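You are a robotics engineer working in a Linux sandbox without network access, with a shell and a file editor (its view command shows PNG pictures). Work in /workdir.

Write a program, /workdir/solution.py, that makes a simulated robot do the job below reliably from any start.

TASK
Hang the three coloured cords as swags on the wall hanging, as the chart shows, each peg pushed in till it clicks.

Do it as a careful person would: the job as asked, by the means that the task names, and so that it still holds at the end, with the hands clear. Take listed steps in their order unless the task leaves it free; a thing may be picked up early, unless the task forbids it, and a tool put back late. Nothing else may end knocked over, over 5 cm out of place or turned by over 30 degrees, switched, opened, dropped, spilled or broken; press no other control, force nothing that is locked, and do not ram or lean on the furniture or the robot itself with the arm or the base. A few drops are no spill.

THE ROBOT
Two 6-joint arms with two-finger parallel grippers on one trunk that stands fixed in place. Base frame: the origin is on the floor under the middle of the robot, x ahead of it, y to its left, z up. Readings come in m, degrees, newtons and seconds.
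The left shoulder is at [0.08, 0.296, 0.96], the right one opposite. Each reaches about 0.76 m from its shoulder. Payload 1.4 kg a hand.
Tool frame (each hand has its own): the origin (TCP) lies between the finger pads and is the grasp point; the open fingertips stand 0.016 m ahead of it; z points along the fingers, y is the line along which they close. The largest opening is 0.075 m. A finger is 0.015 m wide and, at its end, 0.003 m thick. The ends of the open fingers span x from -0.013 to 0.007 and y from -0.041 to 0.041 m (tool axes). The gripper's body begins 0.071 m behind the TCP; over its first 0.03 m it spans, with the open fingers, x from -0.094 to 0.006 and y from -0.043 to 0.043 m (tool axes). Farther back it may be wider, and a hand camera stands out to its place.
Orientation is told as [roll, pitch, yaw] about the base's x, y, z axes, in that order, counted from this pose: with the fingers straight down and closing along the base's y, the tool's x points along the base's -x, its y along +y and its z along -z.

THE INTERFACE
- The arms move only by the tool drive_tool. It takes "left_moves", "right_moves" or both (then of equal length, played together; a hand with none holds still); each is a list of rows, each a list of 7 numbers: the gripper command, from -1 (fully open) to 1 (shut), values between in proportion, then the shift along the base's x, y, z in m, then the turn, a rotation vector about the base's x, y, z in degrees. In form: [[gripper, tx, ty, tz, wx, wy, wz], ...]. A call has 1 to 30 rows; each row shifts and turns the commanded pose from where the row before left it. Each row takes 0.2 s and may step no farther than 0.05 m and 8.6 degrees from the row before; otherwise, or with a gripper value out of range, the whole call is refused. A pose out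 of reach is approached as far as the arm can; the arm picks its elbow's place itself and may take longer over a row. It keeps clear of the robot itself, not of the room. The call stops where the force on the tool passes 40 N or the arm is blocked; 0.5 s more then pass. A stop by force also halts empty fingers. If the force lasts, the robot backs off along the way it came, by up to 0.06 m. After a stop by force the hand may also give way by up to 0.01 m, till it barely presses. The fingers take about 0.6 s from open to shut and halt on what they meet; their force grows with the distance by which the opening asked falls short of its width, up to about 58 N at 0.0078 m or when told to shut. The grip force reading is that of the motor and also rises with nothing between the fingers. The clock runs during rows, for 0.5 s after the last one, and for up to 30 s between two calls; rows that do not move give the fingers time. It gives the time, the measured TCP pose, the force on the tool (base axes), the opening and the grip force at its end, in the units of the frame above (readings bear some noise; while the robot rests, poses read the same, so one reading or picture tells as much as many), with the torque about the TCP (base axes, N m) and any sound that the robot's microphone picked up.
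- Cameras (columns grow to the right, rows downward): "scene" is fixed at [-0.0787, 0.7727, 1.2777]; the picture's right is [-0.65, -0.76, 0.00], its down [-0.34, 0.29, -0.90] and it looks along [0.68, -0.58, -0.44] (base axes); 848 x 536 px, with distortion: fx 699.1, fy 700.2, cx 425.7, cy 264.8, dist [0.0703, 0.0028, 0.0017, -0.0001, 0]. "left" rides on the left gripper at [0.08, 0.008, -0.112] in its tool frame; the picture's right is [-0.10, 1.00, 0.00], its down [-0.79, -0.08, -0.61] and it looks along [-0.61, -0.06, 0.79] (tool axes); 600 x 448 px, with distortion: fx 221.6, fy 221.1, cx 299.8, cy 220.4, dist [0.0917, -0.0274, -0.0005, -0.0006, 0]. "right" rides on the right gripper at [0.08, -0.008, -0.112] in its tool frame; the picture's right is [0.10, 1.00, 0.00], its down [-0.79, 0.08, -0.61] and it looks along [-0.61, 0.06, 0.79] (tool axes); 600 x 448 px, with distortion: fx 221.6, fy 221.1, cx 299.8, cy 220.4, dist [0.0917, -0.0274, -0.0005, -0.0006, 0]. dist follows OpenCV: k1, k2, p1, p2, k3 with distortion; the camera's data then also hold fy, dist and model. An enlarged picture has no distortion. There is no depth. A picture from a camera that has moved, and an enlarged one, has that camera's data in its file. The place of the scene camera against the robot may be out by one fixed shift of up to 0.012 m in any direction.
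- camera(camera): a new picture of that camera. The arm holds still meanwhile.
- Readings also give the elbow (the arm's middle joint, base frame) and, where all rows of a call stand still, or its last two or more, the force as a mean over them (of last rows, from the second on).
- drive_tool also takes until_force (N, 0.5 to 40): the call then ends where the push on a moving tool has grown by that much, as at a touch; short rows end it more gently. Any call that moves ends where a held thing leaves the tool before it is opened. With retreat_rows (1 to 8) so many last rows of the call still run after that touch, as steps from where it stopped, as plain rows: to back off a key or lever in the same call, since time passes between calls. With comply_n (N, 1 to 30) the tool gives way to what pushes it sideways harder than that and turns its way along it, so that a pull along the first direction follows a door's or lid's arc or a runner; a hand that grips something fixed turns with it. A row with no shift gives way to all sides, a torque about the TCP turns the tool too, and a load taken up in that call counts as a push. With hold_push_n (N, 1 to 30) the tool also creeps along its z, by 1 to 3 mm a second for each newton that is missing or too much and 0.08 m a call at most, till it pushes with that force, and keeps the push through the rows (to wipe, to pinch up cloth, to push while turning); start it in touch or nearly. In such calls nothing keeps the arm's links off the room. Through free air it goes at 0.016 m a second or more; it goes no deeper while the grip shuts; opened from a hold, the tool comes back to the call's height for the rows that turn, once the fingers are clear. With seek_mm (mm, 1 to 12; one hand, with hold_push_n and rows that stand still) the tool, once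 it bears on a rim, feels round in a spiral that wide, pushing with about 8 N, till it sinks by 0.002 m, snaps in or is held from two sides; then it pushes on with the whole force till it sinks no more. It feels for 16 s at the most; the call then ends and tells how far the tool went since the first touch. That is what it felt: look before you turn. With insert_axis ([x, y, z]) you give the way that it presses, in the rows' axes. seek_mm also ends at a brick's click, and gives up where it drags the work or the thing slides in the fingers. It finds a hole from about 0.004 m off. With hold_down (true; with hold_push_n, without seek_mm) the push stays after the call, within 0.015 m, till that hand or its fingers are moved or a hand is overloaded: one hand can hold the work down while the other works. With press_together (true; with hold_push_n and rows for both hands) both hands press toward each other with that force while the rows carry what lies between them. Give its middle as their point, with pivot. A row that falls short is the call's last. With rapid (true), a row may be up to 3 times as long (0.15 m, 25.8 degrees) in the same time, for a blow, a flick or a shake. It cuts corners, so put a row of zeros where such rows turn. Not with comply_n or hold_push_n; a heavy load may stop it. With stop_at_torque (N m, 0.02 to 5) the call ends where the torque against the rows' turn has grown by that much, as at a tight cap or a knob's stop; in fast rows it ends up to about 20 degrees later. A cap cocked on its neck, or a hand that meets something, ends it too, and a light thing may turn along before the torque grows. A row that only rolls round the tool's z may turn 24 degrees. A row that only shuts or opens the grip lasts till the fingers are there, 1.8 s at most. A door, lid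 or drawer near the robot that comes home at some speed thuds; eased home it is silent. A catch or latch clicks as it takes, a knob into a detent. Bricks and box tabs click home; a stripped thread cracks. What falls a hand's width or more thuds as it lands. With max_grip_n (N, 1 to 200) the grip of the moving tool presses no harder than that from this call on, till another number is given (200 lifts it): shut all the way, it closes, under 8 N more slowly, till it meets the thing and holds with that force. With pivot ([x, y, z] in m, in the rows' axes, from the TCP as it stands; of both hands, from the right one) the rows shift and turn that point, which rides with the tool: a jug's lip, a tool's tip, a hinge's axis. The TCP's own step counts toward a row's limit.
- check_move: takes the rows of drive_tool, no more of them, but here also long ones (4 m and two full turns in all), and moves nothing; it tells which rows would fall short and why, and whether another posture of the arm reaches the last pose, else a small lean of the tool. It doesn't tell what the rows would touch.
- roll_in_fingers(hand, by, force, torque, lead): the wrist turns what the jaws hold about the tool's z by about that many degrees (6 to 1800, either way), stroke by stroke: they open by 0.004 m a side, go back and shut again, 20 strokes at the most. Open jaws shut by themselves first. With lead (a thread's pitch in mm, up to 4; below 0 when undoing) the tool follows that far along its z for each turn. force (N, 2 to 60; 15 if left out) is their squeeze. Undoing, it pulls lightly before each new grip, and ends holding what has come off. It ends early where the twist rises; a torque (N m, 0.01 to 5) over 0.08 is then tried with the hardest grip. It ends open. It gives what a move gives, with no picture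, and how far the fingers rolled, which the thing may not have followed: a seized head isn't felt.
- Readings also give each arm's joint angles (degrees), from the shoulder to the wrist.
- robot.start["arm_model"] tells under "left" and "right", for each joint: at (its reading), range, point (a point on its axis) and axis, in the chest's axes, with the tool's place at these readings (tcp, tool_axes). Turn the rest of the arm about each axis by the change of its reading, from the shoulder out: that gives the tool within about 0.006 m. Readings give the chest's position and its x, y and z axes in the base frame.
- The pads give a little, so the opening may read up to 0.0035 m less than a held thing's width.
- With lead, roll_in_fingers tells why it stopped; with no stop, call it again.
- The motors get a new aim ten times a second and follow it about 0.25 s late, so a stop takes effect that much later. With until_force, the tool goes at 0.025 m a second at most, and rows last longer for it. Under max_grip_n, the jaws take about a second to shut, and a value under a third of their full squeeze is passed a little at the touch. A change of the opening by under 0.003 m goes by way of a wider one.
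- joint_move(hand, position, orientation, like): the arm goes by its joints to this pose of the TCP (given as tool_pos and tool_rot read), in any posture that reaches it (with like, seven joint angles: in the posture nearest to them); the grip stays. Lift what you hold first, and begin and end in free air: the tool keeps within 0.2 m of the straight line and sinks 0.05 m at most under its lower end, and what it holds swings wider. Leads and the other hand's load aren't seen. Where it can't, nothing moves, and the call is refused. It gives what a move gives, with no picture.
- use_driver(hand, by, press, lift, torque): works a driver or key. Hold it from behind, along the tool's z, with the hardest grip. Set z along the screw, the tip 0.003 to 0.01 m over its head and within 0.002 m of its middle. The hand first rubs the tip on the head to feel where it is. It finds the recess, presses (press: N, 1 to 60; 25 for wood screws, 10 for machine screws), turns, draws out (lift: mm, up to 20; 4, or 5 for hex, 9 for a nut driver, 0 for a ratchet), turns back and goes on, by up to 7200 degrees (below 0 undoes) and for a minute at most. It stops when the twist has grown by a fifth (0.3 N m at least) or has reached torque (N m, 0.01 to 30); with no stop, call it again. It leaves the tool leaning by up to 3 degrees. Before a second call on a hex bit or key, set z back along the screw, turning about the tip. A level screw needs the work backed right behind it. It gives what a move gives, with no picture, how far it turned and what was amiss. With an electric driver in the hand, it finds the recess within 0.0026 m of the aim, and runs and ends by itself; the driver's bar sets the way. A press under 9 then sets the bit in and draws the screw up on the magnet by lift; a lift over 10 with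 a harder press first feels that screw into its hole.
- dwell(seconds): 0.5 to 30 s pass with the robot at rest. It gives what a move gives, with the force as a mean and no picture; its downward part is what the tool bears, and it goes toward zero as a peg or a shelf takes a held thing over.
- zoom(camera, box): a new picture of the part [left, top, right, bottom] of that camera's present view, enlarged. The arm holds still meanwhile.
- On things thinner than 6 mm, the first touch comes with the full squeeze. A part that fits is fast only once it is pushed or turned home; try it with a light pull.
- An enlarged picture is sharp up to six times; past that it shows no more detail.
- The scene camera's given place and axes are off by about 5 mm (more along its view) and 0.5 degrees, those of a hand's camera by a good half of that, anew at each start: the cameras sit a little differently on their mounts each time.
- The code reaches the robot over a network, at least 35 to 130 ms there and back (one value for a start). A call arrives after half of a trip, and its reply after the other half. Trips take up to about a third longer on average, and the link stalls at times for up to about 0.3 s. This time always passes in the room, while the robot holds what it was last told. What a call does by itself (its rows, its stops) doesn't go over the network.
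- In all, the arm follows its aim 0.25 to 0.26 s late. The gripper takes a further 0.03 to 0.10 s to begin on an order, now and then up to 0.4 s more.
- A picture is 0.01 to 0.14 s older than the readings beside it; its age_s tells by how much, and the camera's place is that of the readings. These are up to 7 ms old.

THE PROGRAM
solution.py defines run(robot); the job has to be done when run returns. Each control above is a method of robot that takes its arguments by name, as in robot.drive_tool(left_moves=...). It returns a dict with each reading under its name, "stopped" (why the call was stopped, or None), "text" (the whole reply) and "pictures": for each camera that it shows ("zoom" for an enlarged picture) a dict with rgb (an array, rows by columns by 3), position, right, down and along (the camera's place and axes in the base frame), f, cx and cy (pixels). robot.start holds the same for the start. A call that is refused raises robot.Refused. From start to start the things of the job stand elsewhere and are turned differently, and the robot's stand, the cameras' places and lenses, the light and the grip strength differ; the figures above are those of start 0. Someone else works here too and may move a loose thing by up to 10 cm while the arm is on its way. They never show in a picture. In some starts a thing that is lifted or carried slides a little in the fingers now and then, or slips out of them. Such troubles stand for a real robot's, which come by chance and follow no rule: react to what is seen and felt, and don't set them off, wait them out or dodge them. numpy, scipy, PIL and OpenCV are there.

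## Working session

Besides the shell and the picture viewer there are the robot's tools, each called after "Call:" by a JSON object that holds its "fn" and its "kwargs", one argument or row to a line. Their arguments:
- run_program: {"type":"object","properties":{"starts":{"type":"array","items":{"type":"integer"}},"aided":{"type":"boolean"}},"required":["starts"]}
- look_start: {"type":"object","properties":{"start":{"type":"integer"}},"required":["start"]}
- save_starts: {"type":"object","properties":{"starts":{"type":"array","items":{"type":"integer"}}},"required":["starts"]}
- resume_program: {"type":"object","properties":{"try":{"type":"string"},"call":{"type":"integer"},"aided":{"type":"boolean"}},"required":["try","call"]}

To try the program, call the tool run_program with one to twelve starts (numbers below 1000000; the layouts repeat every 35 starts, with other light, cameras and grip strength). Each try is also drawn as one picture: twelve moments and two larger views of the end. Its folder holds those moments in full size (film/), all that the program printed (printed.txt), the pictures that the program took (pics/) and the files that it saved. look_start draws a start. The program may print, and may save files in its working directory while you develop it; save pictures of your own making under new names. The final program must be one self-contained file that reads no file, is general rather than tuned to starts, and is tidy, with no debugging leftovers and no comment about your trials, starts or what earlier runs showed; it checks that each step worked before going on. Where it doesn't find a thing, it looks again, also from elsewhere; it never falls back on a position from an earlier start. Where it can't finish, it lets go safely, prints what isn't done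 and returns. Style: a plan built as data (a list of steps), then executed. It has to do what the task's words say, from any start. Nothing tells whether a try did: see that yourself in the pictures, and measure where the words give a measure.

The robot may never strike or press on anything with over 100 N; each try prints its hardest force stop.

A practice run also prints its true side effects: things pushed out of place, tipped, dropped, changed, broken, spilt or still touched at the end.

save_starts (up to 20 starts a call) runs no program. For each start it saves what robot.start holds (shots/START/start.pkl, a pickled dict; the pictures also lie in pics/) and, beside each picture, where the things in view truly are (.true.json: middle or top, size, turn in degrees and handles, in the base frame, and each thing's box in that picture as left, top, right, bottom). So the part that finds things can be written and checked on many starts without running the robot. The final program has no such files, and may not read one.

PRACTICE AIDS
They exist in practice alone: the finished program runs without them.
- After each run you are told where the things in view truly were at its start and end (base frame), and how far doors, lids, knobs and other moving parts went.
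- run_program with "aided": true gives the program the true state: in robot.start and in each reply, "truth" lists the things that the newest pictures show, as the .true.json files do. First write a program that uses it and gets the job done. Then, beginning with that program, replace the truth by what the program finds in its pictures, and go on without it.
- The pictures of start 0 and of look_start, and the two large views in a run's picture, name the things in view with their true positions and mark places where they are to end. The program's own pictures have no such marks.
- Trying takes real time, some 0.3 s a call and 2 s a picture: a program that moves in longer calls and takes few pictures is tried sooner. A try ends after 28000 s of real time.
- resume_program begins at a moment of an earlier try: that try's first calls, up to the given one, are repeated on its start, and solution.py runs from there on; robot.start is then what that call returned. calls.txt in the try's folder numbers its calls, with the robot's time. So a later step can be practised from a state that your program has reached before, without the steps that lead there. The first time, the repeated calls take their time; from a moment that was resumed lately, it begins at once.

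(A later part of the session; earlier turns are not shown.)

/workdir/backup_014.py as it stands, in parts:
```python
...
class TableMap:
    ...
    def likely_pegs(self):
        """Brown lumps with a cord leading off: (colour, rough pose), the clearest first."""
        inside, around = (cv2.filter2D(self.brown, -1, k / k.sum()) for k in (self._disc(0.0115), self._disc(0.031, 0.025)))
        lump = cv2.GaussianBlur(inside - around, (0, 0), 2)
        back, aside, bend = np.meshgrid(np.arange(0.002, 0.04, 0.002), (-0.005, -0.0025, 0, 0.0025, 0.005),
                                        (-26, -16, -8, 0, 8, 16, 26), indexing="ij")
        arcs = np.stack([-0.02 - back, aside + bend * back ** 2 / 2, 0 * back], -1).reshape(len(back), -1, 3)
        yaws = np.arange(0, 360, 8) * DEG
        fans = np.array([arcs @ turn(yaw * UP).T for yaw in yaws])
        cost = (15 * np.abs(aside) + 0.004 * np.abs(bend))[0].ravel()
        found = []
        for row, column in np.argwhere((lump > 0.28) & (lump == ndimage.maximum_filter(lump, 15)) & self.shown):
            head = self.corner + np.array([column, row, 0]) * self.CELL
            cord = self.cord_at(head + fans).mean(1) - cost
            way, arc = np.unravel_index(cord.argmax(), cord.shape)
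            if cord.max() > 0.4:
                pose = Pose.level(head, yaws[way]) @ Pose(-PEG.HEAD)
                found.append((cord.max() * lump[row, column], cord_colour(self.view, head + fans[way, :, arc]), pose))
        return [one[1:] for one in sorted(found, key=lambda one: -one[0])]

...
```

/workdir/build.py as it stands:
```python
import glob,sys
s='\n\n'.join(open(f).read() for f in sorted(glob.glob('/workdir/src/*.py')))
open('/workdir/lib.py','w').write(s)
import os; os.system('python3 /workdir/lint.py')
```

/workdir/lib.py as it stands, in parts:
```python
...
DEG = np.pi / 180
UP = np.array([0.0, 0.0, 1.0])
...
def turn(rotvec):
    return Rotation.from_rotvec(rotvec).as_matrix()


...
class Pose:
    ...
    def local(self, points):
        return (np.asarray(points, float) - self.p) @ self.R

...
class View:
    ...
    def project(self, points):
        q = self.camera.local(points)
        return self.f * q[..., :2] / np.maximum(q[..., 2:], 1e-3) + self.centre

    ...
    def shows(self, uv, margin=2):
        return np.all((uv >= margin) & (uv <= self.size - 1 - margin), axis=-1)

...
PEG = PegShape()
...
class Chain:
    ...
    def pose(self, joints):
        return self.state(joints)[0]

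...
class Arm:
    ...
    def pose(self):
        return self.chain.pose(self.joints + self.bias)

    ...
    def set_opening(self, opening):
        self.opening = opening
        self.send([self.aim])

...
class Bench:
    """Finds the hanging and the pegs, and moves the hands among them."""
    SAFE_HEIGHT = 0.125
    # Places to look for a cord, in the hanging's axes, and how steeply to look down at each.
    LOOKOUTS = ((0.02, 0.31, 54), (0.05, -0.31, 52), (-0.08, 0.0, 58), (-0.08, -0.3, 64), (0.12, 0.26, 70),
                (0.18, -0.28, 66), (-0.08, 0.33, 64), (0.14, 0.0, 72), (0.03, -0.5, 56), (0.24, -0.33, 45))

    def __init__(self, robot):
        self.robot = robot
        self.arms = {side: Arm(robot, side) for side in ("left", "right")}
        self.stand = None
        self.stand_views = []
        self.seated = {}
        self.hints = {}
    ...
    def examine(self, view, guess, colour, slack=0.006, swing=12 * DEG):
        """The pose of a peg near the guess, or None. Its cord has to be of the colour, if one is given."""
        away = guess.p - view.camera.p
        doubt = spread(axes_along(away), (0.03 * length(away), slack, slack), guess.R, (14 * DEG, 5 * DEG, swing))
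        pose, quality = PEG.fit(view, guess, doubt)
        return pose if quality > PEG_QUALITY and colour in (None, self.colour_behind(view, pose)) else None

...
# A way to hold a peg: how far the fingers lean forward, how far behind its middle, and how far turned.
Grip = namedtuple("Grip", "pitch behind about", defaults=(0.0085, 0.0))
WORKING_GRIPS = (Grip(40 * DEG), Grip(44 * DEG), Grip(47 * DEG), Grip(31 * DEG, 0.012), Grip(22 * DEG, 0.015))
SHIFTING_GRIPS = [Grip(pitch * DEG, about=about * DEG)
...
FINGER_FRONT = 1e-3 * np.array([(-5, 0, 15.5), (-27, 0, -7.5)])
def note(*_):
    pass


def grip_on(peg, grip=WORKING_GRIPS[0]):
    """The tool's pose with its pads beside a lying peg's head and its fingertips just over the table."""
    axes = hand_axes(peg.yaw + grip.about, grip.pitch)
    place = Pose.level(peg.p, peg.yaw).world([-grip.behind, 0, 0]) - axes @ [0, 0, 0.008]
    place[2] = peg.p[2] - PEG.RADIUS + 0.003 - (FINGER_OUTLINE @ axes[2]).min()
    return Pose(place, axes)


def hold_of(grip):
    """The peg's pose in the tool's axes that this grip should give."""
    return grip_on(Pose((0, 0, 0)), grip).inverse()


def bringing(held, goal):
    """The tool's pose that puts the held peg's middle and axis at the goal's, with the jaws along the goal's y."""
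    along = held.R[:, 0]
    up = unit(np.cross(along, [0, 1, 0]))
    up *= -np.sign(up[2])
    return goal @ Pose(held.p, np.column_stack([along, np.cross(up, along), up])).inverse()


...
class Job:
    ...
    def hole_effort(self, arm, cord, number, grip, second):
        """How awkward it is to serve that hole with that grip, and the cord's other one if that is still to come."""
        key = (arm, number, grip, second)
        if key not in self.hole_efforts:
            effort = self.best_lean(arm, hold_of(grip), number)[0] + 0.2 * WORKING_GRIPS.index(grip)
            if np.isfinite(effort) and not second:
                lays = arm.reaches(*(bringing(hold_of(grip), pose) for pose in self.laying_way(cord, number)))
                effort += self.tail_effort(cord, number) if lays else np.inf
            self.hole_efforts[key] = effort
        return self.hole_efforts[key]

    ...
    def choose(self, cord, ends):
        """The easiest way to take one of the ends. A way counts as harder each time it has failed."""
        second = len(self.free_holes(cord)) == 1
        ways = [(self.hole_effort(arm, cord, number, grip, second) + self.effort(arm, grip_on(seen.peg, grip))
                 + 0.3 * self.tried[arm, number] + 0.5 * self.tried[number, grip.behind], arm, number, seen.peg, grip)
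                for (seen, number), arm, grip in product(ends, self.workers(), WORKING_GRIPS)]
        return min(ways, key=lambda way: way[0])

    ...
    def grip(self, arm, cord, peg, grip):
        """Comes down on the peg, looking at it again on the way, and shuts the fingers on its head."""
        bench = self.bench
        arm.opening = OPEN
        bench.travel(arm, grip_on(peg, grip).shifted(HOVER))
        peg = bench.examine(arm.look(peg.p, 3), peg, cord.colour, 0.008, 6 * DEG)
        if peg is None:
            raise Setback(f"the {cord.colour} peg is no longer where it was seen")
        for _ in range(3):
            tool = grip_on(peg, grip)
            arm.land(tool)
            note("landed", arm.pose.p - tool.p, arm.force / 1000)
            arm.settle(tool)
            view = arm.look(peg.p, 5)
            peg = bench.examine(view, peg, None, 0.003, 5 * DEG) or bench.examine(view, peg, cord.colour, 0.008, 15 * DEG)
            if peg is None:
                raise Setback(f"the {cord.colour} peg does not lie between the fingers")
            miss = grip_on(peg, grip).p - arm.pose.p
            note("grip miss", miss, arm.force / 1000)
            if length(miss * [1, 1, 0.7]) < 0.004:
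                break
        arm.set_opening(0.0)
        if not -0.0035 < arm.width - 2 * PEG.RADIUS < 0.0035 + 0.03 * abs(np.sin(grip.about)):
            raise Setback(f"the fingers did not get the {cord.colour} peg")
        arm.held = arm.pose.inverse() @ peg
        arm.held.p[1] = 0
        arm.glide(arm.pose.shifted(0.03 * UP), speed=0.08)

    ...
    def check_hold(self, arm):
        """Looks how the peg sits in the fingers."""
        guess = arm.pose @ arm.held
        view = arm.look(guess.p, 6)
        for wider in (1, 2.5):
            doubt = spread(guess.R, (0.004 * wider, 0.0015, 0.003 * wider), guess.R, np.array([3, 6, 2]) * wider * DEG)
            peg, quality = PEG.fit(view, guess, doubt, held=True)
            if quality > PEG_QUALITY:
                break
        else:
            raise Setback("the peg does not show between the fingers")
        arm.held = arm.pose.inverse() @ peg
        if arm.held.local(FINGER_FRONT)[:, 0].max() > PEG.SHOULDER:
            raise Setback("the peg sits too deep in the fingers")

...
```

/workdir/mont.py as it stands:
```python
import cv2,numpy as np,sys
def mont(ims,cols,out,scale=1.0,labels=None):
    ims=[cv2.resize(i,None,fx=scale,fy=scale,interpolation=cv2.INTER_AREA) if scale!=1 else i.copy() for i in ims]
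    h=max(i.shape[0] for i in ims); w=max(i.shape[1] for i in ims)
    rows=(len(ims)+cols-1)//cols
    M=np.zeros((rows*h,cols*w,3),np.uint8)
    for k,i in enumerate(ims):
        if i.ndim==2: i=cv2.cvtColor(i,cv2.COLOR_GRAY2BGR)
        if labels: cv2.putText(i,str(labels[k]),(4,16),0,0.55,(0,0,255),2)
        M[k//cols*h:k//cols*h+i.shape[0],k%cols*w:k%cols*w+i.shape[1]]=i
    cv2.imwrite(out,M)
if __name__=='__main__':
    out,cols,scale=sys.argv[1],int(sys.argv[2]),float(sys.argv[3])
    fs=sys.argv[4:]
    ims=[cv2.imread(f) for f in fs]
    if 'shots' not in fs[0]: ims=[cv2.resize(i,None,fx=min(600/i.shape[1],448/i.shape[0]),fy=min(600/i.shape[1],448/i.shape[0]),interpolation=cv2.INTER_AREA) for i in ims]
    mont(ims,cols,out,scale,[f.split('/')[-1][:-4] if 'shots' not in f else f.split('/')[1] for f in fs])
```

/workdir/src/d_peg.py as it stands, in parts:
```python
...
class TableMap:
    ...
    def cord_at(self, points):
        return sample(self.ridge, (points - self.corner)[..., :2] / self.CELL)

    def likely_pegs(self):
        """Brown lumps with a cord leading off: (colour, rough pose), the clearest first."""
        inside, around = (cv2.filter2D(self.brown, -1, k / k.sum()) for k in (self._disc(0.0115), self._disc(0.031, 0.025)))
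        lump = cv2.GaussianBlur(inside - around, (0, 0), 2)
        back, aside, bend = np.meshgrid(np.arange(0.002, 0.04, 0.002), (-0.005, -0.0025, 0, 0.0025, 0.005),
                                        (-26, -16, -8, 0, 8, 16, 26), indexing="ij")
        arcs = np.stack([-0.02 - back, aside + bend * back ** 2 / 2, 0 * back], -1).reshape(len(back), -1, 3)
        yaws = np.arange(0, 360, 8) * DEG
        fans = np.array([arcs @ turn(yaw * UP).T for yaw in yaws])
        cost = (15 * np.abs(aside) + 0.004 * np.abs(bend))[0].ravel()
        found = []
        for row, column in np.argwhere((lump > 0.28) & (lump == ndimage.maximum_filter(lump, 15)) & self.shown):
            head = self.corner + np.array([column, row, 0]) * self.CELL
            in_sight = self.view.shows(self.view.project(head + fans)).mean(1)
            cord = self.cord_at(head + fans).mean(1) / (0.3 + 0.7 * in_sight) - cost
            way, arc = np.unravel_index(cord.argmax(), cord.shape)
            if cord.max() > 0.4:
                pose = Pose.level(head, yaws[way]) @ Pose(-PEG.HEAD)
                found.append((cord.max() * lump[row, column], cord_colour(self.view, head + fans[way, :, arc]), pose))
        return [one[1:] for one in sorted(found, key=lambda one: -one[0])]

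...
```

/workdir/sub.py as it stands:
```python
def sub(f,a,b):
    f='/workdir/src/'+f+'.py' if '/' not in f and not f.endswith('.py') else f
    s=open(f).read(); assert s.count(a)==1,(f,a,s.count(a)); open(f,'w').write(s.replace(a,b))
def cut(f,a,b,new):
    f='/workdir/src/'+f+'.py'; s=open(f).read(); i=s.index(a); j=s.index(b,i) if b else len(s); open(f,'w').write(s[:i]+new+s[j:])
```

Call:
{"fn": "run_program", "kwargs": {
  "starts": [70,75],
  "aided": true
}}

```text
start 70: the program ran to its end; ended at 443 s after 305 calls; force stops 0; side effects: none; picture: runs/019_start70/film.png
truly, at the start (base frame, m): orange swag cord middle [0.477, 0.506, 0.725]; orange cord peg middle [0.55, 0.543, 0.73], turned -94.0 degrees; orange cord peg middle [0.544, 0.459, 0.73], turned -94.0 degrees; green cord peg middle [0.751, -0.062, 0.73], turned -108.0 degrees; yellow swag cord middle [0.566, -0.117, 0.724]; yellow cord peg middle [0.635, -0.201, 0.73], turned -103.0 degrees; brown kit mailer left front ear middle [0.423, -0.466, 0.721], turned to -0.0 degrees (shut 90.0, open 0.0); brown kit mailer front wall middle [0.422, -0.58, 0.721], turned to 0.0 degrees (shut 90.0, open 0.0); brown kit mailer left wall top middle [0.505, -0.425, 0.721], turned to 0.0 degrees (shut 90.0, open 0.0); brown kit mailer left inner wall middle [0.505, -0.393, 0.721], turned to 0.0 degrees (shut 90.0, open 0.0); brown kit mailer left outer wall middle [0.505, -0.457, 0.721], turned to -0.0 degrees (shut 90.0, open 0.0); brown kit mailer middle [0.505, -0.58, 0.721], turned -90.0 degrees; brown kit mailer left back ear middle [0.587, -0.466, 0.721], turned to 0.0 degrees (shut 90.0, open 0.0); bead tin middle [0.585, -0.31, 0.73], turned -90.0 degrees; brown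 kit mailer right front ear middle [0.423, -0.694, 0.721], turned to -0.0 degrees (shut 90.0, open 0.0); brown kit mailer back wall middle [0.588, -0.58, 0.721], turned to -0.0 degrees (shut 90.0, open 0.0)
truly, at the end (base frame, m): orange swag cord middle [0.444, 0.3, 0.812]; orange cord peg middle [0.507, 0.364, 0.825], turned -90.0 degrees; orange cord peg middle [0.507, 0.232, 0.825], turned -90.0 degrees; green swag cord middle [0.445, 0.12, 0.811]; green cord peg middle [0.507, 0.188, 0.825], turned -90.0 degrees; green cord peg middle [0.507, 0.056, 0.825], turned -90.0 degrees; yellow swag cord middle [0.435, 0.208, 0.811]; yellow cord peg middle [0.507, 0.32, 0.825], turned -90.0 degrees; yellow cord peg middle [0.507, 0.1, 0.825], turned -90.0 degrees; brown kit mailer left front ear middle [0.423, -0.466, 0.721], turned to -0.0 degrees (shut 90.0, open 0.0); brown kit mailer front wall middle [0.422, -0.58, 0.721], turned to 0.0 degrees (shut 90.0, open 0.0); brown kit mailer left outer wall middle [0.505, -0.457, 0.721], turned to -0.0 degrees (shut 90.0, open 0.0); brown kit mailer left wall top middle [0.505, -0.425, 0.721], turned to 0.0 degrees (shut 90.0, open 0.0); brown kit mailer middle [0.505, -0.58, 0.721], turned -90.0 degrees; brown kit mailer left inner wall middle [0.505, -0.393, 0.721], turned to 0.0 degrees (shut 90.0, open 0.0); brown kit mailer right front ear middle [0.423, -0.694, 0.721], turned to -0.0 degrees (shut 90.0, open 0.0)
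truly, parts that move: brown kit mailer left front ear turns from 90 (shut) to 0 (open) degrees: -0 at the start, -0 to -0 on the way, -0 at the end; brown kit mailer front wall turns from 90 (shut) to 0 (open) degrees: 0 at the start, 0 to 0 on the way, 0 at the end; brown kit mailer left wall top turns from 90 (shut) to 0 (open) degrees: 0 at the start, 0 to 0 on the way, 0 at the end; brown kit mailer left inner wall turns from 90 (shut) to 0 (open) degrees: 0 at the start, 0 to 0 on the way, 0 at the end; brown kit mailer left outer wall turns from 90 (shut) to 0 (open) degrees: -0 at the start, -0 to -0 on the way, -0 at the end; brown kit mailer left back ear turns from 90 (shut) to 0 (open) degrees: 0 at the start, 0 to 0 on the way, 0 at the end; brown kit mailer right front ear turns from 90 (shut) to 0 (open) degrees: -0 at the start, -0 to -0 on the way, -0 at the end; brown kit mailer back wall turns from 90 (shut) to 0 (open) degrees: -0 at the start, -0 to -0 on the way, -0 at the end
All three swags hang, and every peg has clicked.

start 75: the program ran to its end; ended at 732 s after 514 calls; force stops 0; side effects: none; picture: runs/019_start75/film.png
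truly, at the start (base frame, m): orange swag cord middle [0.362, 0.387, 0.725]; orange cord peg middle [0.444, 0.381, 0.73], turned -125.0 degrees; orange cord peg middle [0.395, 0.312, 0.73], turned -125.0 degrees; green swag cord middle [0.57, -0.127, 0.735]; green cord peg middle [0.629, -0.118, 0.73], turned -128.0 degrees; yellow swag cord middle [0.418, -0.323, 0.724]; yellow cord peg middle [0.471, -0.225, 0.73], turned -66.0 degrees; yellow cord peg middle [0.526, -0.349, 0.73], turned -66.0 degrees; brown kit mailer left front ear middle [0.373, -0.616, 0.721], turned to -0.0 degrees (shut 90.0, open 0.0); brown kit mailer left inner wall middle [0.455, -0.543, 0.721], turned to 0.0 degrees (shut 90.0, open 0.0); brown kit mailer left wall top middle [0.455, -0.575, 0.721], turned to 0.0 degrees (shut 90.0, open 0.0); brown kit mailer left outer wall middle [0.455, -0.607, 0.721], turned to -0.0 degrees (shut 90.0, open 0.0); bead tin middle [0.535, -0.46, 0.73], turned -90.0 degrees; brown kit mailer front wall middle [0.372, -0.73, 0.721], turned to 0.0 degrees (shut 90.0, open 0.0); brown kit mailer left back ear middle [0.537, -0.616, 0.721], turned to 0.0 degrees (shut 90.0, open 0.0); brown kit mailer middle [0.455, -0.73, 0.721], turned -90.0 degrees
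truly, at the end (base frame, m): orange swag cord middle [0.395, 0.15, 0.811]; orange cord peg middle [0.457, 0.214, 0.825], turned -90.0 degrees; orange cord peg middle [0.457, 0.082, 0.825], turned -90.0 degrees; green swag cord middle [0.393, -0.066, 0.789]; green cord peg middle [0.386, -0.042, 0.732], turned 9.0 degrees; yellow swag cord middle [0.388, 0.063, 0.806]; yellow cord peg middle [0.457, 0.17, 0.825], turned -90.0 degrees; yellow cord peg middle [0.457, -0.05, 0.825], turned -90.0 degrees; brown kit mailer left front ear middle [0.373, -0.616, 0.721], turned to -0.0 degrees (shut 90.0, open 0.0); brown kit mailer left inner wall middle [0.455, -0.543, 0.721], turned to 0.0 degrees (shut 90.0, open 0.0); brown kit mailer left wall top middle [0.455, -0.575, 0.721], turned to 0.0 degrees (shut 90.0, open 0.0); brown kit mailer left outer wall middle [0.455, -0.607, 0.721], turned to -0.0 degrees (shut 90.0, open 0.0); bead tin middle [0.535, -0.46, 0.73], turned -90.0 degrees; brown kit mailer front wall middle [0.372, -0.73, 0.721], turned to 0.0 degrees (shut 90.0, open 0.0); brown kit mailer left back ear middle [0.537, -0.616, 0.721], turned to 0.0 degrees (shut 90.0, open 0.0); brown kit mailer middle [0.455, -0.73, 0.721], turned -90.0 degrees
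truly, parts that move: brown kit mailer left front ear turns from 90 (shut) to 0 (open) degrees: -0 at the start, -0 to -0 on the way, -0 at the end; brown kit mailer left inner wall turns from 90 (shut) to 0 (open) degrees: 0 at the start, 0 to 0 on the way, 0 at the end; brown kit mailer left wall top turns from 90 (shut) to 0 (open) degrees: 0 at the start, 0 to 0 on the way, 0 at the end; brown kit mailer left outer wall turns from 90 (shut) to 0 (open) degrees: -0 at the start, -0 to -0 on the way, -0 at the end; brown kit mailer front wall turns from 90 (shut) to 0 (open) degrees: 0 at the start, 0 to 0 on the way, 0 at the end; brown kit mailer left back ear turns from 90 (shut) to 0 (open) degrees: 0 at the start, 0 to 0 on the way, 0 at the end; brown kit mailer left lid wing turns from 90 (shut) to 0 (open) degrees: 0 at the start, 0 to 0 on the way, 0 at the end
hang the second end of the green cord: the green peg does not lie between the fingers
hang the second end of the green cord: the peg sits too deep in the fingers
hang the second end of the green cord: the fingers did not get the green peg
hang the second end of the green cord: the green peg is no longer where it was seen
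hang the second end of the green cord: the left arm cannot reach [ 0.42 -0.04  0.75]
hang the second end of the green cord: no loose green peg is to be seen
check the swags: the green peg does not lie between the fingers
check the swags: no loose green peg is to be seen
Not done: hang the second end of the green cord; check the swags
```

```bash
cd /workdir && sed -n '/===== hang the second end of the green/,/===== hang the first end of the yellow/p' runs/019_start75/log.txt | grep -v likely | sed 's/, / /g; s/moved.* q / q /' | cut -c1-130 | head -32
```

```text
===== hang the second end of the green cord
170 peg ([369.0 -27.4 726.0] [82.5 -22.9])  q 0.8 green truth g [6.0 -4.4 -6.0] 103.0 66
   170 241s way 0.37 right 5 [-101.5 -80.2 -95.6] 83 40
172 peg ([371.1 -32.2 725.3] [90.4 -12.9])  q 0.71 green truth g [6.1 -6.2 -5.7] 109.0 78
   174 249s landed [0.7 -0.2 2.7] [-0.9 1.0 0.5]
177 peg ([374.5 -30.8 720.4] [92.3 0.9])  q 0.27 green truth g [3.5 2.2 -14.6] 74.0 106
177 peg ([373.7 -32.5 716.9] [92.6 -9.0])  q 0.27 green truth g [2.7 0.5 -18.1] 74.0 106
   !! PRINT 177 hang the second end of the green cord: the green peg does not lie between the fingers
182 peg ([380.8 -32.6 725.8] [94.4 -19.2])  q 0.76 green truth g [6.8 -5.6 -6.2] 114.0 69
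   182 258s way 1.6 right 5 [-89.5 -85.2 -95.7] 94 22
184 peg ([383.2 -35.8 721.0] [96.2 -5.1])  q 0.56 green truth g [7.2 -3.8 -10.0] 107.0 82
   186 266s landed [0.9 0.8 2.7] [0.4 -0.5 1.3]
189 peg ([384.9 -43.2 724.7] [87.5 0.5])  q 0.62 green truth g [6.9 -8.2 -6.3] 89.0 90
   189 268s grip miss [-1.1 -8.0 1.8] [-0.5 0.1 0.4]
   191 272s landed [-0.3 0.8 3.0] [0.2 -0.6 -0.2]
193 peg ([387.4 -47.6 724.0] [75.1 0.4])  q 0.57 green truth g [6.4 -8.6 -6.0] 76.0 90
   193 273s grip miss [-1.4 -4.6 -1.9] [0.5 -1.0 0.5]
   195 277s landed [1.0 0.3 3.1] [-0.4 0.2 0.8]
198 peg ([388.5 -58.5 723.1] [72.3 0.7])  q 0.46 green truth g [5.5 -6.5 -6.9] 73.0 90
   198 279s grip miss [0.4 -11.1 -1.4] [0.2 -0.2 0.3]
201 held ([380.5 -63.9 750.8] [74.8 -0.9])  q 0.77 green truth g [5.5 -7.9 -6.2] 78.0 89
   !! PRINT 201 hang the second end of the green cord: the peg sits too deep in the fingers
208 peg ([369.5 -46.3 726.1] [107.6 -15.0])  q 0.74 green truth g [7.5 -6.3 -4.9] 124.0 73
   208 292s way 2.53 right 5 [-100.5 -99.1 -95.4] 108 22
210 peg ([369.5 -48.0 724.9] [106.7 -7.6])  q 0.54 green truth g [6.5 -7.0 -6.1] 117.0 81
   212 300s landed [-0.5 0.3 3.5] [0.0 -0.1 0.2]
214 peg ([379.4 -58.3 723.5] [84.4 -3.7])  q 0.54 green truth g [5.4 -10.3 -6.5] 83.0 90
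   214 301s grip miss [3.5 -10.9 -2.5] [0.4 -0.6 0.9]
   216 306s landed [0.3 1.7 3.4] [0.1 0.3 0.3]
219 peg ([383.6 -67.6 723.9] [74.7 0.3])  q 0.49 green truth g [5.6 -8.6 -6.1] 76.0 90
   219 308s grip miss [1.1 -10.0 -1.2] [0.5 0.5 0.8]
   221 312s landed [1.0 3.0 3.8] [0.1 0.7 0.4]
```

```bash
cd /workdir && ls runs/019_start75/film | tr '\n' ' '; python3 mont.py v/m.png 4 0.55 runs/019_start75/views/{169,172,177,184,189,198,201}.png runs/019_start75/film/11*.png
```

```text
00_0s.png 01_24s.png 02_68s.png 03_92s.png 04_131s.png 05_169s.png 06_239s.png 07_296s.png 08_410s.png 09_507s.png 10_666s.png 11_732s.png 
```

View /workdir/v/m.png

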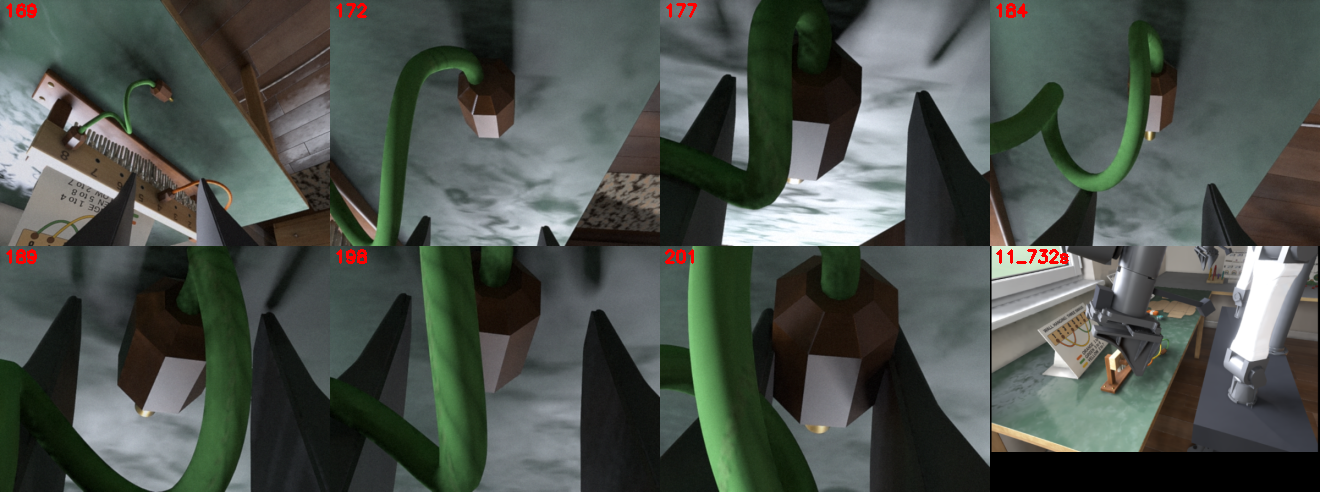

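```bash
cd /workdir && python3 - <<'E'
from sub import *
sub('i_job','defaults=(0.0085, 0.0))','defaults=(0.0095, 0.0))')
sub('i_job','Grip(47 * DEG), Grip(31 * DEG, 0.012)','Grip(47 * DEG), Grip(43 * DEG, 0.016),\n                 Grip(31 * DEG, 0.012)')
sub('i_job','0.2 * WORKING_GRIPS.index(grip)','0.15 * WORKING_GRIPS.index(grip)')
sub('i_job','0.5 * self.tried[number, grip.behind]','0.7 * self.tried[number, grip.behind]')
sub('i_job','''def bringing(''','''def room_ahead(held):
    """How far the fingers stay from the bar when a peg that is held so is home."""
    return PEG.SHOULDER - held.local(FINGER_FRONT)[:, 0].max()


def bringing(''')
sub('i_job','if arm.held.local(FINGER_FRONT)[:, 0].max() > PEG.SHOULDER:','if room_ahead(arm.held) < 0:')
cut('i_job','''            peg = bench.examine(view, peg, None''','''        arm.set_opening(0.0)
        if not -0.0035''','''            peg = bench.examine(view, peg, None, 0.003, 5 * DEG) or bench.examine(view, peg, cord.colour, 0.008, 15 * DEG) or peg
            ahead, aside, above = (arm.pose.p - grip_on(peg, grip).p) @ turn(peg.yaw * UP)
            note("grip miss", np.array([ahead, aside, above]), arm.force / 1000)
            if -0.004 < ahead < max(0.003, room_ahead(hold_of(grip)) - 0.002) and np.hypot(aside, above) < 0.0055:
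                break
''')
sub('d_peg','''            in_sight = self.view.shows(self.view.project(head + fans)).mean(1)
            cord = self.cord_at(head + fans).mean(1) / (0.3 + 0.7 * in_sight) - cost
''','''            cord = self.cord_at(head + fans).mean(1) - cost
''')
sub('h_bench','''((0.02, 0.31, 54), (0.05, -0.31, 52), (-0.08, 0.0, 58), (-0.08, -0.3, 64), (0.12, 0.26, 70),
                (0.18, -0.28, 66), (-0.08, 0.33, 64), (0.14, 0.0, 72)''','''((-0.02, 0.31, 54), (0.05, -0.31, 52), (-0.08, 0.0, 58), (0.12, 0.26, 70), (-0.1, 0.33, 64),
                (-0.08, -0.3, 64), (0.18, -0.28, 66), (0.14, 0.0, 72)''')
E
python3 build.py
```

```text
(no output)
```

Call:
{"fn": "run_program", "kwargs": {
  "starts": [75,43,46,47,48,49],
  "aided": true
}}

```text
start 75: the program ran to its end; ended at 667 s after 462 calls; force stops 1, the hardest at 40 N; side effects: none; picture: runs/020_start75/film.png
truly, at the start (base frame, m): orange swag cord middle [0.362, 0.387, 0.725]; orange cord peg middle [0.444, 0.381, 0.73], turned -125.0 degrees; orange cord peg middle [0.395, 0.312, 0.73], turned -125.0 degrees; green swag cord middle [0.57, -0.127, 0.735]; green cord peg middle [0.629, -0.118, 0.73], turned -128.0 degrees; yellow swag cord middle [0.418, -0.323, 0.724]; yellow cord peg middle [0.471, -0.225, 0.73], turned -66.0 degrees; yellow cord peg middle [0.526, -0.349, 0.73], turned -66.0 degrees; brown kit mailer left front ear middle [0.373, -0.616, 0.721], turned to -0.0 degrees (shut 90.0, open 0.0); brown kit mailer left inner wall middle [0.455, -0.543, 0.721], turned to 0.0 degrees (shut 90.0, open 0.0); brown kit mailer left wall top middle [0.455, -0.575, 0.721], turned to 0.0 degrees (shut 90.0, open 0.0); brown kit mailer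 left outer wall middle [0.455, -0.607, 0.721], turned to -0.0 degrees (shut 90.0, open 0.0); bead tin middle [0.535, -0.46, 0.73], turned -90.0 degrees; brown kit mailer front wall middle [0.372, -0.73, 0.721], turned to 0.0 degrees (shut 90.0, open 0.0); brown kit mailer left back ear middle [0.537, -0.616, 0.721], turned to 0.0 degrees (shut 90.0, open 0.0); brown kit mailer middle [0.455, -0.73, 0.721], turned -90.0 degrees
truly, at the end (base frame, m): orange swag cord middle [0.394, 0.145, 0.816]; orange cord peg middle [0.457, 0.082, 0.825], turned -118.0 degrees; orange cord peg middle [0.457, 0.214, 0.825], turned -90.0 degrees; green swag cord middle [0.393, -0.067, 0.782]; green cord peg middle [0.39, -0.032, 0.732], turned -4.0 degrees; yellow swag cord middle [0.386, 0.06, 0.808]; yellow cord peg middle [0.457, 0.17, 0.825], turned -89.0 degrees; yellow cord peg middle [0.457, -0.05, 0.825], turned -90.0 degrees; brown kit mailer left front ear middle [0.373, -0.616, 0.721], turned to -0.0 degrees (shut 90.0, open 0.0); brown kit mailer left inner wall middle [0.455, -0.543, 0.721], turned to 0.0 degrees (shut 90.0, open 0.0); brown kit mailer left wall top middle [0.455, -0.575, 0.721], turned to 0.0 degrees (shut 90.0, open 0.0); brown kit mailer left outer wall middle [0.455, -0.607, 0.721], turned to -0.0 degrees (shut 90.0, open 0.0); bead tin middle [0.535, -0.46, 0.73], turned -90.0 degrees; brown kit mailer front wall middle [0.372, -0.73, 0.721], turned to 0.0 degrees (shut 90.0, open 0.0); brown kit mailer left back ear middle [0.537, -0.616, 0.721], turned to 0.0 degrees (shut 90.0, open 0.0)
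truly, parts that move: brown kit mailer left front ear turns from 90 (shut) to 0 (open) degrees: -0 at the start, -0 to -0 on the way, -0 at the end; brown kit mailer left inner wall turns from 90 (shut) to 0 (open) degrees: 0 at the start, 0 to 0 on the way, 0 at the end; brown kit mailer left wall top turns from 90 (shut) to 0 (open) degrees: 0 at the start, 0 to 0 on the way, 0 at the end; brown kit mailer left outer wall turns from 90 (shut) to 0 (open) degrees: -0 at the start, -0 to -0 on the way, -0 at the end; brown kit mailer front wall turns from 90 (shut) to 0 (open) degrees: 0 at the start, 0 to 0 on the way, 0 at the end; brown kit mailer left back ear turns from 90 (shut) to 0 (open) degrees: 0 at the start, 0 to 0 on the way, 0 at the end; brown kit mailer left lid wing turns from 90 (shut) to 0 (open) degrees: 0 at the start, 0 to 0 on the way, 0 at the end
hang the second end of the green cord: the peg sits too deep in the fingers
hang the second end of the green cord: the peg sits too deep in the fingers
hang the second end of the green cord: the peg sits too deep in the fingers
hang the second end of the green cord: the green peg is no longer where it was seen
hang the second end of the green cord: the peg sits too deep in the fingers
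hang the second end of the green cord: no loose green peg is to be seen
check the swags: the right arm fell short of [ 0.35 -0.02  0.74]
check the swags: the green peg is no longer where it was seen
Not done: hang the second end of the green cord; check the swags

start 43: the program ran to its end; ended at 425 s after 286 calls; force stops 0; side effects: none; picture: runs/020_start43/film.png
truly, at the start (base frame, m): orange swag cord middle [0.349, 0.456, 0.725]; orange cord peg middle [0.384, 0.53, 0.73], turned -56.0 degrees; orange cord peg middle [0.431, 0.46, 0.73], turned -56.0 degrees; green swag cord middle [0.51, -0.226, 0.725]; green cord peg middle [0.559, -0.16, 0.73], turned -68.0 degrees; green cord peg middle [0.591, -0.238, 0.73], turned -68.0 degrees; yellow swag cord middle [0.304, -0.046, 0.723]; yellow cord peg middle [0.404, 0.002, 0.73], turned -102.0 degrees; yellow cord peg middle [0.376, -0.131, 0.73], turned -102.0 degrees; brown kit mailer left front ear middle [0.373, -0.516, 0.721], turned to -0.0 degrees (shut 90.0, open 0.0); brown kit mailer left inner wall middle [0.455, -0.443, 0.721], turned to 0.0 degrees (shut 90.0, open 0.0); brown kit mailer left wall top middle [0.455, -0.475, 0.721], turned to 0.0 degrees (shut 90.0, open 0.0); brown kit mailer left outer wall middle [0.455, -0.507, 0.721], turned to -0.0 degrees (shut 90.0, open 0.0); brown kit mailer front wall middle [0.372, -0.63, 0.721], turned to 0.0 degrees (shut 90.0, open 0.0); bead tin middle [0.535, -0.36, 0.73], turned -90.0 degrees; brown kit mailer left back ear middle [0.537, -0.516, 0.721], turned to 0.0 degrees (shut 90.0, open 0.0)
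truly, at the end (base frame, m): orange swag cord middle [0.395, 0.25, 0.811]; orange cord peg middle [0.457, 0.314, 0.825], turned -90.0 degrees; orange cord peg middle [0.457, 0.182, 0.825], turned -90.0 degrees; green swag cord middle [0.395, 0.069, 0.809]; green cord peg middle [0.457, 0.138, 0.825], turned -90.0 degrees; green cord peg middle [0.457, 0.006, 0.825], turned -90.0 degrees; yellow swag cord middle [0.385, 0.159, 0.809]; yellow cord peg middle [0.457, 0.27, 0.825], turned -90.0 degrees; yellow cord peg middle [0.457, 0.05, 0.825], turned -90.0 degrees; brown kit mailer left front ear middle [0.373, -0.516, 0.721], turned to -0.0 degrees (shut 90.0, open 0.0); brown kit mailer front wall middle [0.372, -0.63, 0.721], turned to 0.0 degrees (shut 90.0, open 0.0); brown kit mailer left wall top middle [0.455, -0.475, 0.721], turned to 0.0 degrees (shut 90.0, open 0.0); brown kit mailer left outer wall middle [0.455, -0.507, 0.721], turned to -0.0 degrees (shut 90.0, open 0.0); brown kit mailer left inner wall middle [0.455, -0.443, 0.721], turned to 0.0 degrees (shut 90.0, open 0.0); brown kit mailer middle [0.455, -0.63, 0.721], turned -90.0 degrees; brown kit mailer left back ear middle [0.537, -0.516, 0.721], turned to 0.0 degrees (shut 90.0, open 0.0)
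truly, parts that move: brown kit mailer left front ear turns from 90 (shut) to 0 (open) degrees: -0 at the start, -0 to -0 on the way, -0 at the end; brown kit mailer left inner wall turns from 90 (shut) to 0 (open) degrees: 0 at the start, 0 to 0 on the way, 0 at the end; brown kit mailer left wall top turns from 90 (shut) to 0 (open) degrees: 0 at the start, 0 to 0 on the way, 0 at the end; brown kit mailer left outer wall turns from 90 (shut) to 0 (open) degrees: -0 at the start, -0 to -0 on the way, -0 at the end; brown kit mailer front wall turns from 90 (shut) to 0 (open) degrees: 0 at the start, 0 to 0 on the way, 0 at the end; brown kit mailer left back ear turns from 90 (shut) to 0 (open) degrees: 0 at the start, 0 to 0 on the way, 0 at the end; brown kit mailer left lid wing turns from 90 (shut) to 0 (open) degrees: 0 at the start, 0 to 0 on the way, 0 at the end
hang the first end of the yellow cord: the left arm fell short of [0.39 0.   0.75]
hang the first end of the yellow cord: the left arm fell short of [0.3  0.06 0.97]
All three swags hang, and every peg has clicked.

start 46: the program ran to its end; ended at 396 s after 268 calls; force stops 0; side effects: none; picture: runs/020_start46/film.png
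truly, at the start (base frame, m): orange swag cord middle [0.409, 0.419, 0.725]; orange cord peg middle [0.467, 0.477, 0.73], turned -76.0 degrees; orange cord peg middle [0.487, 0.395, 0.73], turned -76.0 degrees; green swag cord middle [0.632, -0.148, 0.725]; green cord peg middle [0.7, -0.102, 0.73], turned -86.0 degrees; green cord peg middle [0.705, -0.185, 0.73], turned -86.0 degrees; yellow swag cord middle [0.352, -0.232, 0.723]; yellow cord peg middle [0.432, -0.155, 0.73], turned -84.0 degrees; yellow cord peg middle [0.447, -0.29, 0.73], turned -84.0 degrees
truly, at the end (base frame, m): orange swag cord middle [0.444, 0.2, 0.811]; orange cord peg middle [0.507, 0.264, 0.825], turned -90.0 degrees; orange cord peg middle [0.507, 0.132, 0.825], turned -90.0 degrees; green swag cord middle [0.445, 0.02, 0.811]; green cord peg middle [0.507, 0.088, 0.825], turned -90.0 degrees; green cord peg middle [0.507, -0.044, 0.825], turned -90.0 degrees; yellow swag cord middle [0.435, 0.112, 0.811]; yellow cord peg middle [0.507, 0.22, 0.825], turned -90.0 degrees; yellow cord peg middle [0.507, 0.0, 0.825], turned -90.0 degrees; brown kit mailer left front ear middle [0.423, -0.566, 0.721], turned to -0.0 degrees (shut 90.0, open 0.0); brown kit mailer left inner wall middle [0.505, -0.493, 0.721], turned to 0.0 degrees (shut 90.0, open 0.0); brown kit mailer left wall top middle [0.505, -0.525, 0.721], turned to 0.0 degrees (shut 90.0, open 0.0); brown kit mailer left outer wall middle [0.505, -0.557, 0.721], turned to -0.0 degrees (shut 90.0, open 0.0); brown kit mailer front wall middle [0.422, -0.68, 0.721], turned to 0.0 degrees (shut 90.0, open 0.0); brown kit mailer middle [0.505, -0.68, 0.721], turned -90.0 degrees
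truly, parts that move: brown kit mailer left front ear turns from 90 (shut) to 0 (open) degrees: -0 at the start, -0 to -0 on the way, -0 at the end; brown kit mailer left inner wall turns from 90 (shut) to 0 (open) degrees: 0 at the start, 0 to 0 on the way, 0 at the end; brown kit mailer left wall top turns from 90 (shut) to 0 (open) degrees: 0 at the start, 0 to 0 on the way, 0 at the end; brown kit mailer left outer wall turns from 90 (shut) to 0 (open) degrees: -0 at the start, -0 to -0 on the way, -0 at the end; brown kit mailer front wall turns from 90 (shut) to 0 (open) degrees: 0 at the start, 0 to 0 on the way, 0 at the end; brown kit mailer left back ear turns from 90 (shut) to 0 (open) degrees: 0 at the start, 0 to 0 on the way, 0 at the end; brown kit mailer left lid wing turns from 90 (shut) to 0 (open) degrees: 0 at the start, 0 to 0 on the way, 0 at the end
All three swags hang, and every peg has clicked.

start 47: the program ran to its end; ended at 379 s after 257 calls; force stops 0; side effects: none; picture: runs/020_start47/film.png
truly, at the start (base frame, m): orange swag cord middle [0.363, 0.427, 0.725]; orange cord peg middle [0.411, 0.493, 0.73], turned -67.0 degrees; orange cord peg middle [0.444, 0.415, 0.73], turned -67.0 degrees; green swag cord middle [0.531, -0.093, 0.725]; green cord peg middle [0.601, -0.045, 0.73], turned -91.0 degrees; green cord peg middle [0.6, -0.129, 0.73], turned -91.0 degrees; yellow swag cord middle [0.336, -0.163, 0.724]; yellow cord peg middle [0.422, -0.092, 0.73], turned -88.0 degrees; yellow cord peg middle [0.426, -0.228, 0.73], turned -88.0 degrees; brown kit mailer left front ear middle [0.373, -0.516, 0.721], turned to -0.0 degrees (shut 90.0, open 0.0); brown kit mailer left inner wall middle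 [0.455, -0.443, 0.721], turned to 0.0 degrees (shut 90.0, open 0.0); brown kit mailer left wall top middle [0.455, -0.475, 0.721], turned to 0.0 degrees (shut 90.0, open 0.0); brown kit mailer left outer wall middle [0.455, -0.507, 0.721], turned to -0.0 degrees (shut 90.0, open 0.0); brown kit mailer front wall middle [0.372, -0.63, 0.721], turned to 0.0 degrees (shut 90.0, open 0.0); bead tin middle [0.535, -0.36, 0.73], turned -90.0 degrees; brown kit mailer left back ear middle [0.537, -0.516, 0.721], turned to 0.0 degrees (shut 90.0, open 0.0)
truly, at the end (base frame, m): orange swag cord middle [0.394, 0.25, 0.811]; orange cord peg middle [0.457, 0.314, 0.825], turned -90.0 degrees; orange cord peg middle [0.457, 0.182, 0.825], turned -90.0 degrees; green swag cord middle [0.395, 0.066, 0.812]; green cord peg middle [0.457, 0.138, 0.825], turned -90.0 degrees; green cord peg middle [0.457, 0.006, 0.825], turned -90.0 degrees; yellow swag cord middle [0.385, 0.162, 0.812]; yellow cord peg middle [0.457, 0.27, 0.825], turned -90.0 degrees; yellow cord peg middle [0.457, 0.05, 0.825], turned -91.0 degrees; brown kit mailer left front ear middle [0.373, -0.516, 0.721], turned to -0.0 degrees (shut 90.0, open 0.0); brown kit mailer front wall middle [0.372, -0.63, 0.721], turned to 0.0 degrees (shut 90.0, open 0.0); brown kit mailer left wall top middle [0.455, -0.475, 0.721], turned to 0.0 degrees (shut 90.0, open 0.0); brown kit mailer left outer wall middle [0.455, -0.507, 0.721], turned to -0.0 degrees (shut 90.0, open 0.0); brown kit mailer left inner wall middle [0.455, -0.443, 0.721], turned to 0.0 degrees (shut 90.0, open 0.0); brown kit mailer middle [0.455, -0.63, 0.721], turned -90.0 degrees; brown kit mailer left back ear middle [0.537, -0.516, 0.721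], turned to 0.0 degrees (shut 90.0, open 0.0)
truly, parts that move: brown kit mailer left front ear turns from 90 (shut) to 0 (open) degrees: -0 at the start, -0 to -0 on the way, -0 at the end; brown kit mailer left inner wall turns from 90 (shut) to 0 (open) degrees: 0 at the start, 0 to 0 on the way, 0 at the end; brown kit mailer left wall top turns from 90 (shut) to 0 (open) degrees: 0 at the start, 0 to 0 on the way, 0 at the end; brown kit mailer left outer wall turns from 90 (shut) to 0 (open) degrees: -0 at the start, -0 to -0 on the way, -0 at the end; brown kit mailer front wall turns from 90 (shut) to 0 (open) degrees: 0 at the start, 0 to 0 on the way, 0 at the end; brown kit mailer left back ear turns from 90 (shut) to 0 (open) degrees: 0 at the start, 0 to 0 on the way, 0 at the end; brown kit mailer left lid wing turns from 90 (shut) to 0 (open) degrees: 0 at the start, 0 to 0 on the way, 0 at the end
All three swags hang, and every peg has clicked.

start 48: the program ran to its end; ended at 378 s after 255 calls; force stops 0; side effects: none; picture: runs/020_start48/film.png
truly, at the start (base frame, m): orange swag cord middle [0.473, 0.434, 0.725]; orange cord peg middle [0.55, 0.462, 0.73], turned -100.0 degrees; orange cord peg middle [0.535, 0.38, 0.73], turned -100.0 degrees; green swag cord middle [0.6, -0.163, 0.725]; green cord peg middle [0.681, -0.151, 0.73], turned -113.0 degrees; green cord peg middle [0.648, -0.229, 0.73], turned -113.0 degrees; yellow swag cord middle [0.338, -0.195, 0.724]; yellow cord peg middle [0.437, -0.145, 0.73], turned -101.0 degrees; yellow cord peg middle [0.411, -0.279, 0.73], turned -101.0 degrees; brown kit mailer left front ear middle [0.373, -0.566, 0.721], turned to -0.0 degrees (shut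 90.0, open 0.0); brown kit mailer left inner wall middle [0.455, -0.493, 0.721], turned to 0.0 degrees (shut 90.0, open 0.0); brown kit mailer left wall top middle [0.455, -0.525, 0.721], turned to 0.0 degrees (shut 90.0, open 0.0); brown kit mailer left outer wall middle [0.455, -0.557, 0.721], turned to -0.0 degrees (shut 90.0, open 0.0); bead tin middle [0.535, -0.41, 0.73], turned -90.0 degrees; brown kit mailer front wall middle [0.372, -0.68, 0.721], turned to 0.0 degrees (shut 90.0, open 0.0); brown kit mailer left back ear middle [0.537, -0.566, 0.721], turned to 0.0 degrees (shut 90.0, open 0.0)
truly, at the end (base frame, m): orange swag cord middle [0.394, 0.2, 0.811]; orange cord peg middle [0.457, 0.264, 0.825], turned -90.0 degrees; orange cord peg middle [0.457, 0.132, 0.825], turned -90.0 degrees; green swag cord middle [0.394, 0.02, 0.811]; green cord peg middle [0.457, 0.088, 0.825], turned -90.0 degrees; green cord peg middle [0.457, -0.044, 0.825], turned -90.0 degrees; yellow swag cord middle [0.385, 0.112, 0.811]; yellow cord peg middle [0.457, 0.22, 0.825], turned -90.0 degrees; yellow cord peg middle [0.457, 0.0, 0.825], turned -90.0 degrees; brown kit mailer left front ear middle [0.373, -0.566, 0.721], turned to -0.0 degrees (shut 90.0, open 0.0); brown kit mailer left inner wall middle [0.455, -0.493, 0.721], turned to 0.0 degrees (shut 90.0, open 0.0); brown kit mailer left wall top middle [0.455, -0.525, 0.721], turned to 0.0 degrees (shut 90.0, open 0.0); brown kit mailer left outer wall middle [0.455, -0.557, 0.721], turned to -0.0 degrees (shut 90.0, open 0.0); brown kit mailer front wall middle [0.372, -0.68, 0.721], turned to 0.0 degrees (shut 90.0, open 0.0); bead tin middle [0.535, -0.41, 0.73], turned -90.0 degrees; brown kit mailer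 left back ear middle [0.537, -0.566, 0.721], turned to 0.0 degrees (shut 90.0, open 0.0)
truly, parts that move: brown kit mailer left front ear turns from 90 (shut) to 0 (open) degrees: -0 at the start, -0 to -0 on the way, -0 at the end; brown kit mailer left inner wall turns from 90 (shut) to 0 (open) degrees: 0 at the start, 0 to 0 on the way, 0 at the end; brown kit mailer left wall top turns from 90 (shut) to 0 (open) degrees: 0 at the start, 0 to 0 on the way, 0 at the end; brown kit mailer left outer wall turns from 90 (shut) to 0 (open) degrees: -0 at the start, -0 to -0 on the way, -0 at the end; brown kit mailer front wall turns from 90 (shut) to 0 (open) degrees: 0 at the start, 0 to 0 on the way, 0 at the end; brown kit mailer left back ear turns from 90 (shut) to 0 (open) degrees: 0 at the start, 0 to 0 on the way, 0 at the end; brown kit mailer left lid wing turns from 90 (shut) to 0 (open) degrees: 0 at the start, 0 to 0 on the way, 0 at the end
All three swags hang, and every peg has clicked.

start 49: the program ran to its end; ended at 387 s after 251 calls; force stops 0; side effects: none; picture: runs/020_start49/film.png
truly, at the start (base frame, m): orange swag cord middle [0.408, 0.587, 0.725]; orange cord peg middle [0.487, 0.605, 0.73], turned -108.0 degrees; orange cord peg middle [0.461, 0.525, 0.73], turned -108.0 degrees; green swag cord middle [0.557, -0.09, 0.725]; green cord peg middle [0.622, -0.14, 0.73], turned -97.0 degrees; yellow swag cord middle [0.287, -0.042, 0.719]; yellow cord peg middle [0.345, 0.052, 0.73], turned -70.0 degrees; yellow cord peg middle [0.392, -0.076, 0.73], turned -70.0 degrees; brown kit mailer left front ear middle [0.373, -0.466, 0.721], turned to -0.0 degrees (shut 90.0, open 0.0); brown kit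 mailer left inner wall middle [0.455, -0.393, 0.721], turned to 0.0 degrees (shut 90.0, open 0.0); brown kit mailer left wall top middle [0.455, -0.425, 0.721], turned to 0.0 degrees (shut 90.0, open 0.0); brown kit mailer left outer wall middle [0.455, -0.457, 0.721], turned to -0.0 degrees (shut 90.0, open 0.0); brown kit mailer front wall middle [0.372, -0.58, 0.721], turned to 0.0 degrees (shut 90.0, open 0.0); bead tin middle [0.535, -0.31, 0.73], turned -90.0 degrees; brown kit mailer left back ear middle [0.537, -0.466, 0.721], turned to 0.0 degrees (shut 90.0, open 0.0); brown kit mailer middle [0.455, -0.58, 0.721], turned -90.0 degrees
truly, at the end (base frame, m): orange swag cord middle [0.395, 0.297, 0.811]; orange cord peg middle [0.457, 0.364, 0.825], turned -90.0 degrees; orange cord peg middle [0.457, 0.232, 0.825], turned -90.0 degrees; green swag cord middle [0.394, 0.121, 0.812]; green cord peg middle [0.457, 0.188, 0.825], turned -89.0 degrees; green cord peg middle [0.457, 0.056, 0.825], turned -90.0 degrees; yellow swag cord middle [0.385, 0.208, 0.812]; yellow cord peg middle [0.457, 0.32, 0.825], turned -90.0 degrees; yellow cord peg middle [0.457, 0.1, 0.825], turned -90.0 degrees; brown kit mailer left front ear middle [0.373, -0.466, 0.721], turned to -0.0 degrees (shut 90.0, open 0.0); brown kit mailer front wall middle [0.372, -0.58, 0.721], turned to 0.0 degrees (shut 90.0, open 0.0); brown kit mailer left outer wall middle [0.455, -0.457, 0.721], turned to -0.0 degrees (shut 90.0, open 0.0); brown kit mailer left wall top middle [0.455, -0.425, 0.721], turned to 0.0 degrees (shut 90.0, open 0.0); brown kit mailer left inner wall middle [0.455, -0.393, 0.721], turned to 0.0 degrees (shut 90.0, open 0.0); brown kit mailer middle [0.455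, -0.58, 0.721], turned -90.0 degrees; brown kit mailer right front ear middle [0.373, -0.694, 0.721], turned to -0.0 degrees (shut 90.0, open 0.0)
truly, parts that move: brown kit mailer left front ear turns from 90 (shut) to 0 (open) degrees: -0 at the start, -0 to -0 on the way, -0 at the end; brown kit mailer left inner wall turns from 90 (shut) to 0 (open) degrees: 0 at the start, 0 to 0 on the way, 0 at the end; brown kit mailer left wall top turns from 90 (shut) to 0 (open) degrees: 0 at the start, 0 to 0 on the way, 0 at the end; brown kit mailer left outer wall turns from 90 (shut) to 0 (open) degrees: -0 at the start, -0 to -0 on the way, -0 at the end; brown kit mailer front wall turns from 90 (shut) to 0 (open) degrees: 0 at the start, 0 to 0 on the way, 0 at the end; brown kit mailer left back ear turns from 90 (shut) to 0 (open) degrees: 0 at the start, 0 to 0 on the way, 0 at the end; brown kit mailer right front ear turns from 90 (shut) to 0 (open) degrees: -0 at the start, -0 to -0 on the way, -0 at the end; brown kit mailer left lid wing turns from 90 (shut) to 0 (open) degrees: 0 at the start, 0 to 0 on the way, 0 at the end
All three swags hang, and every peg has clicked.
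```

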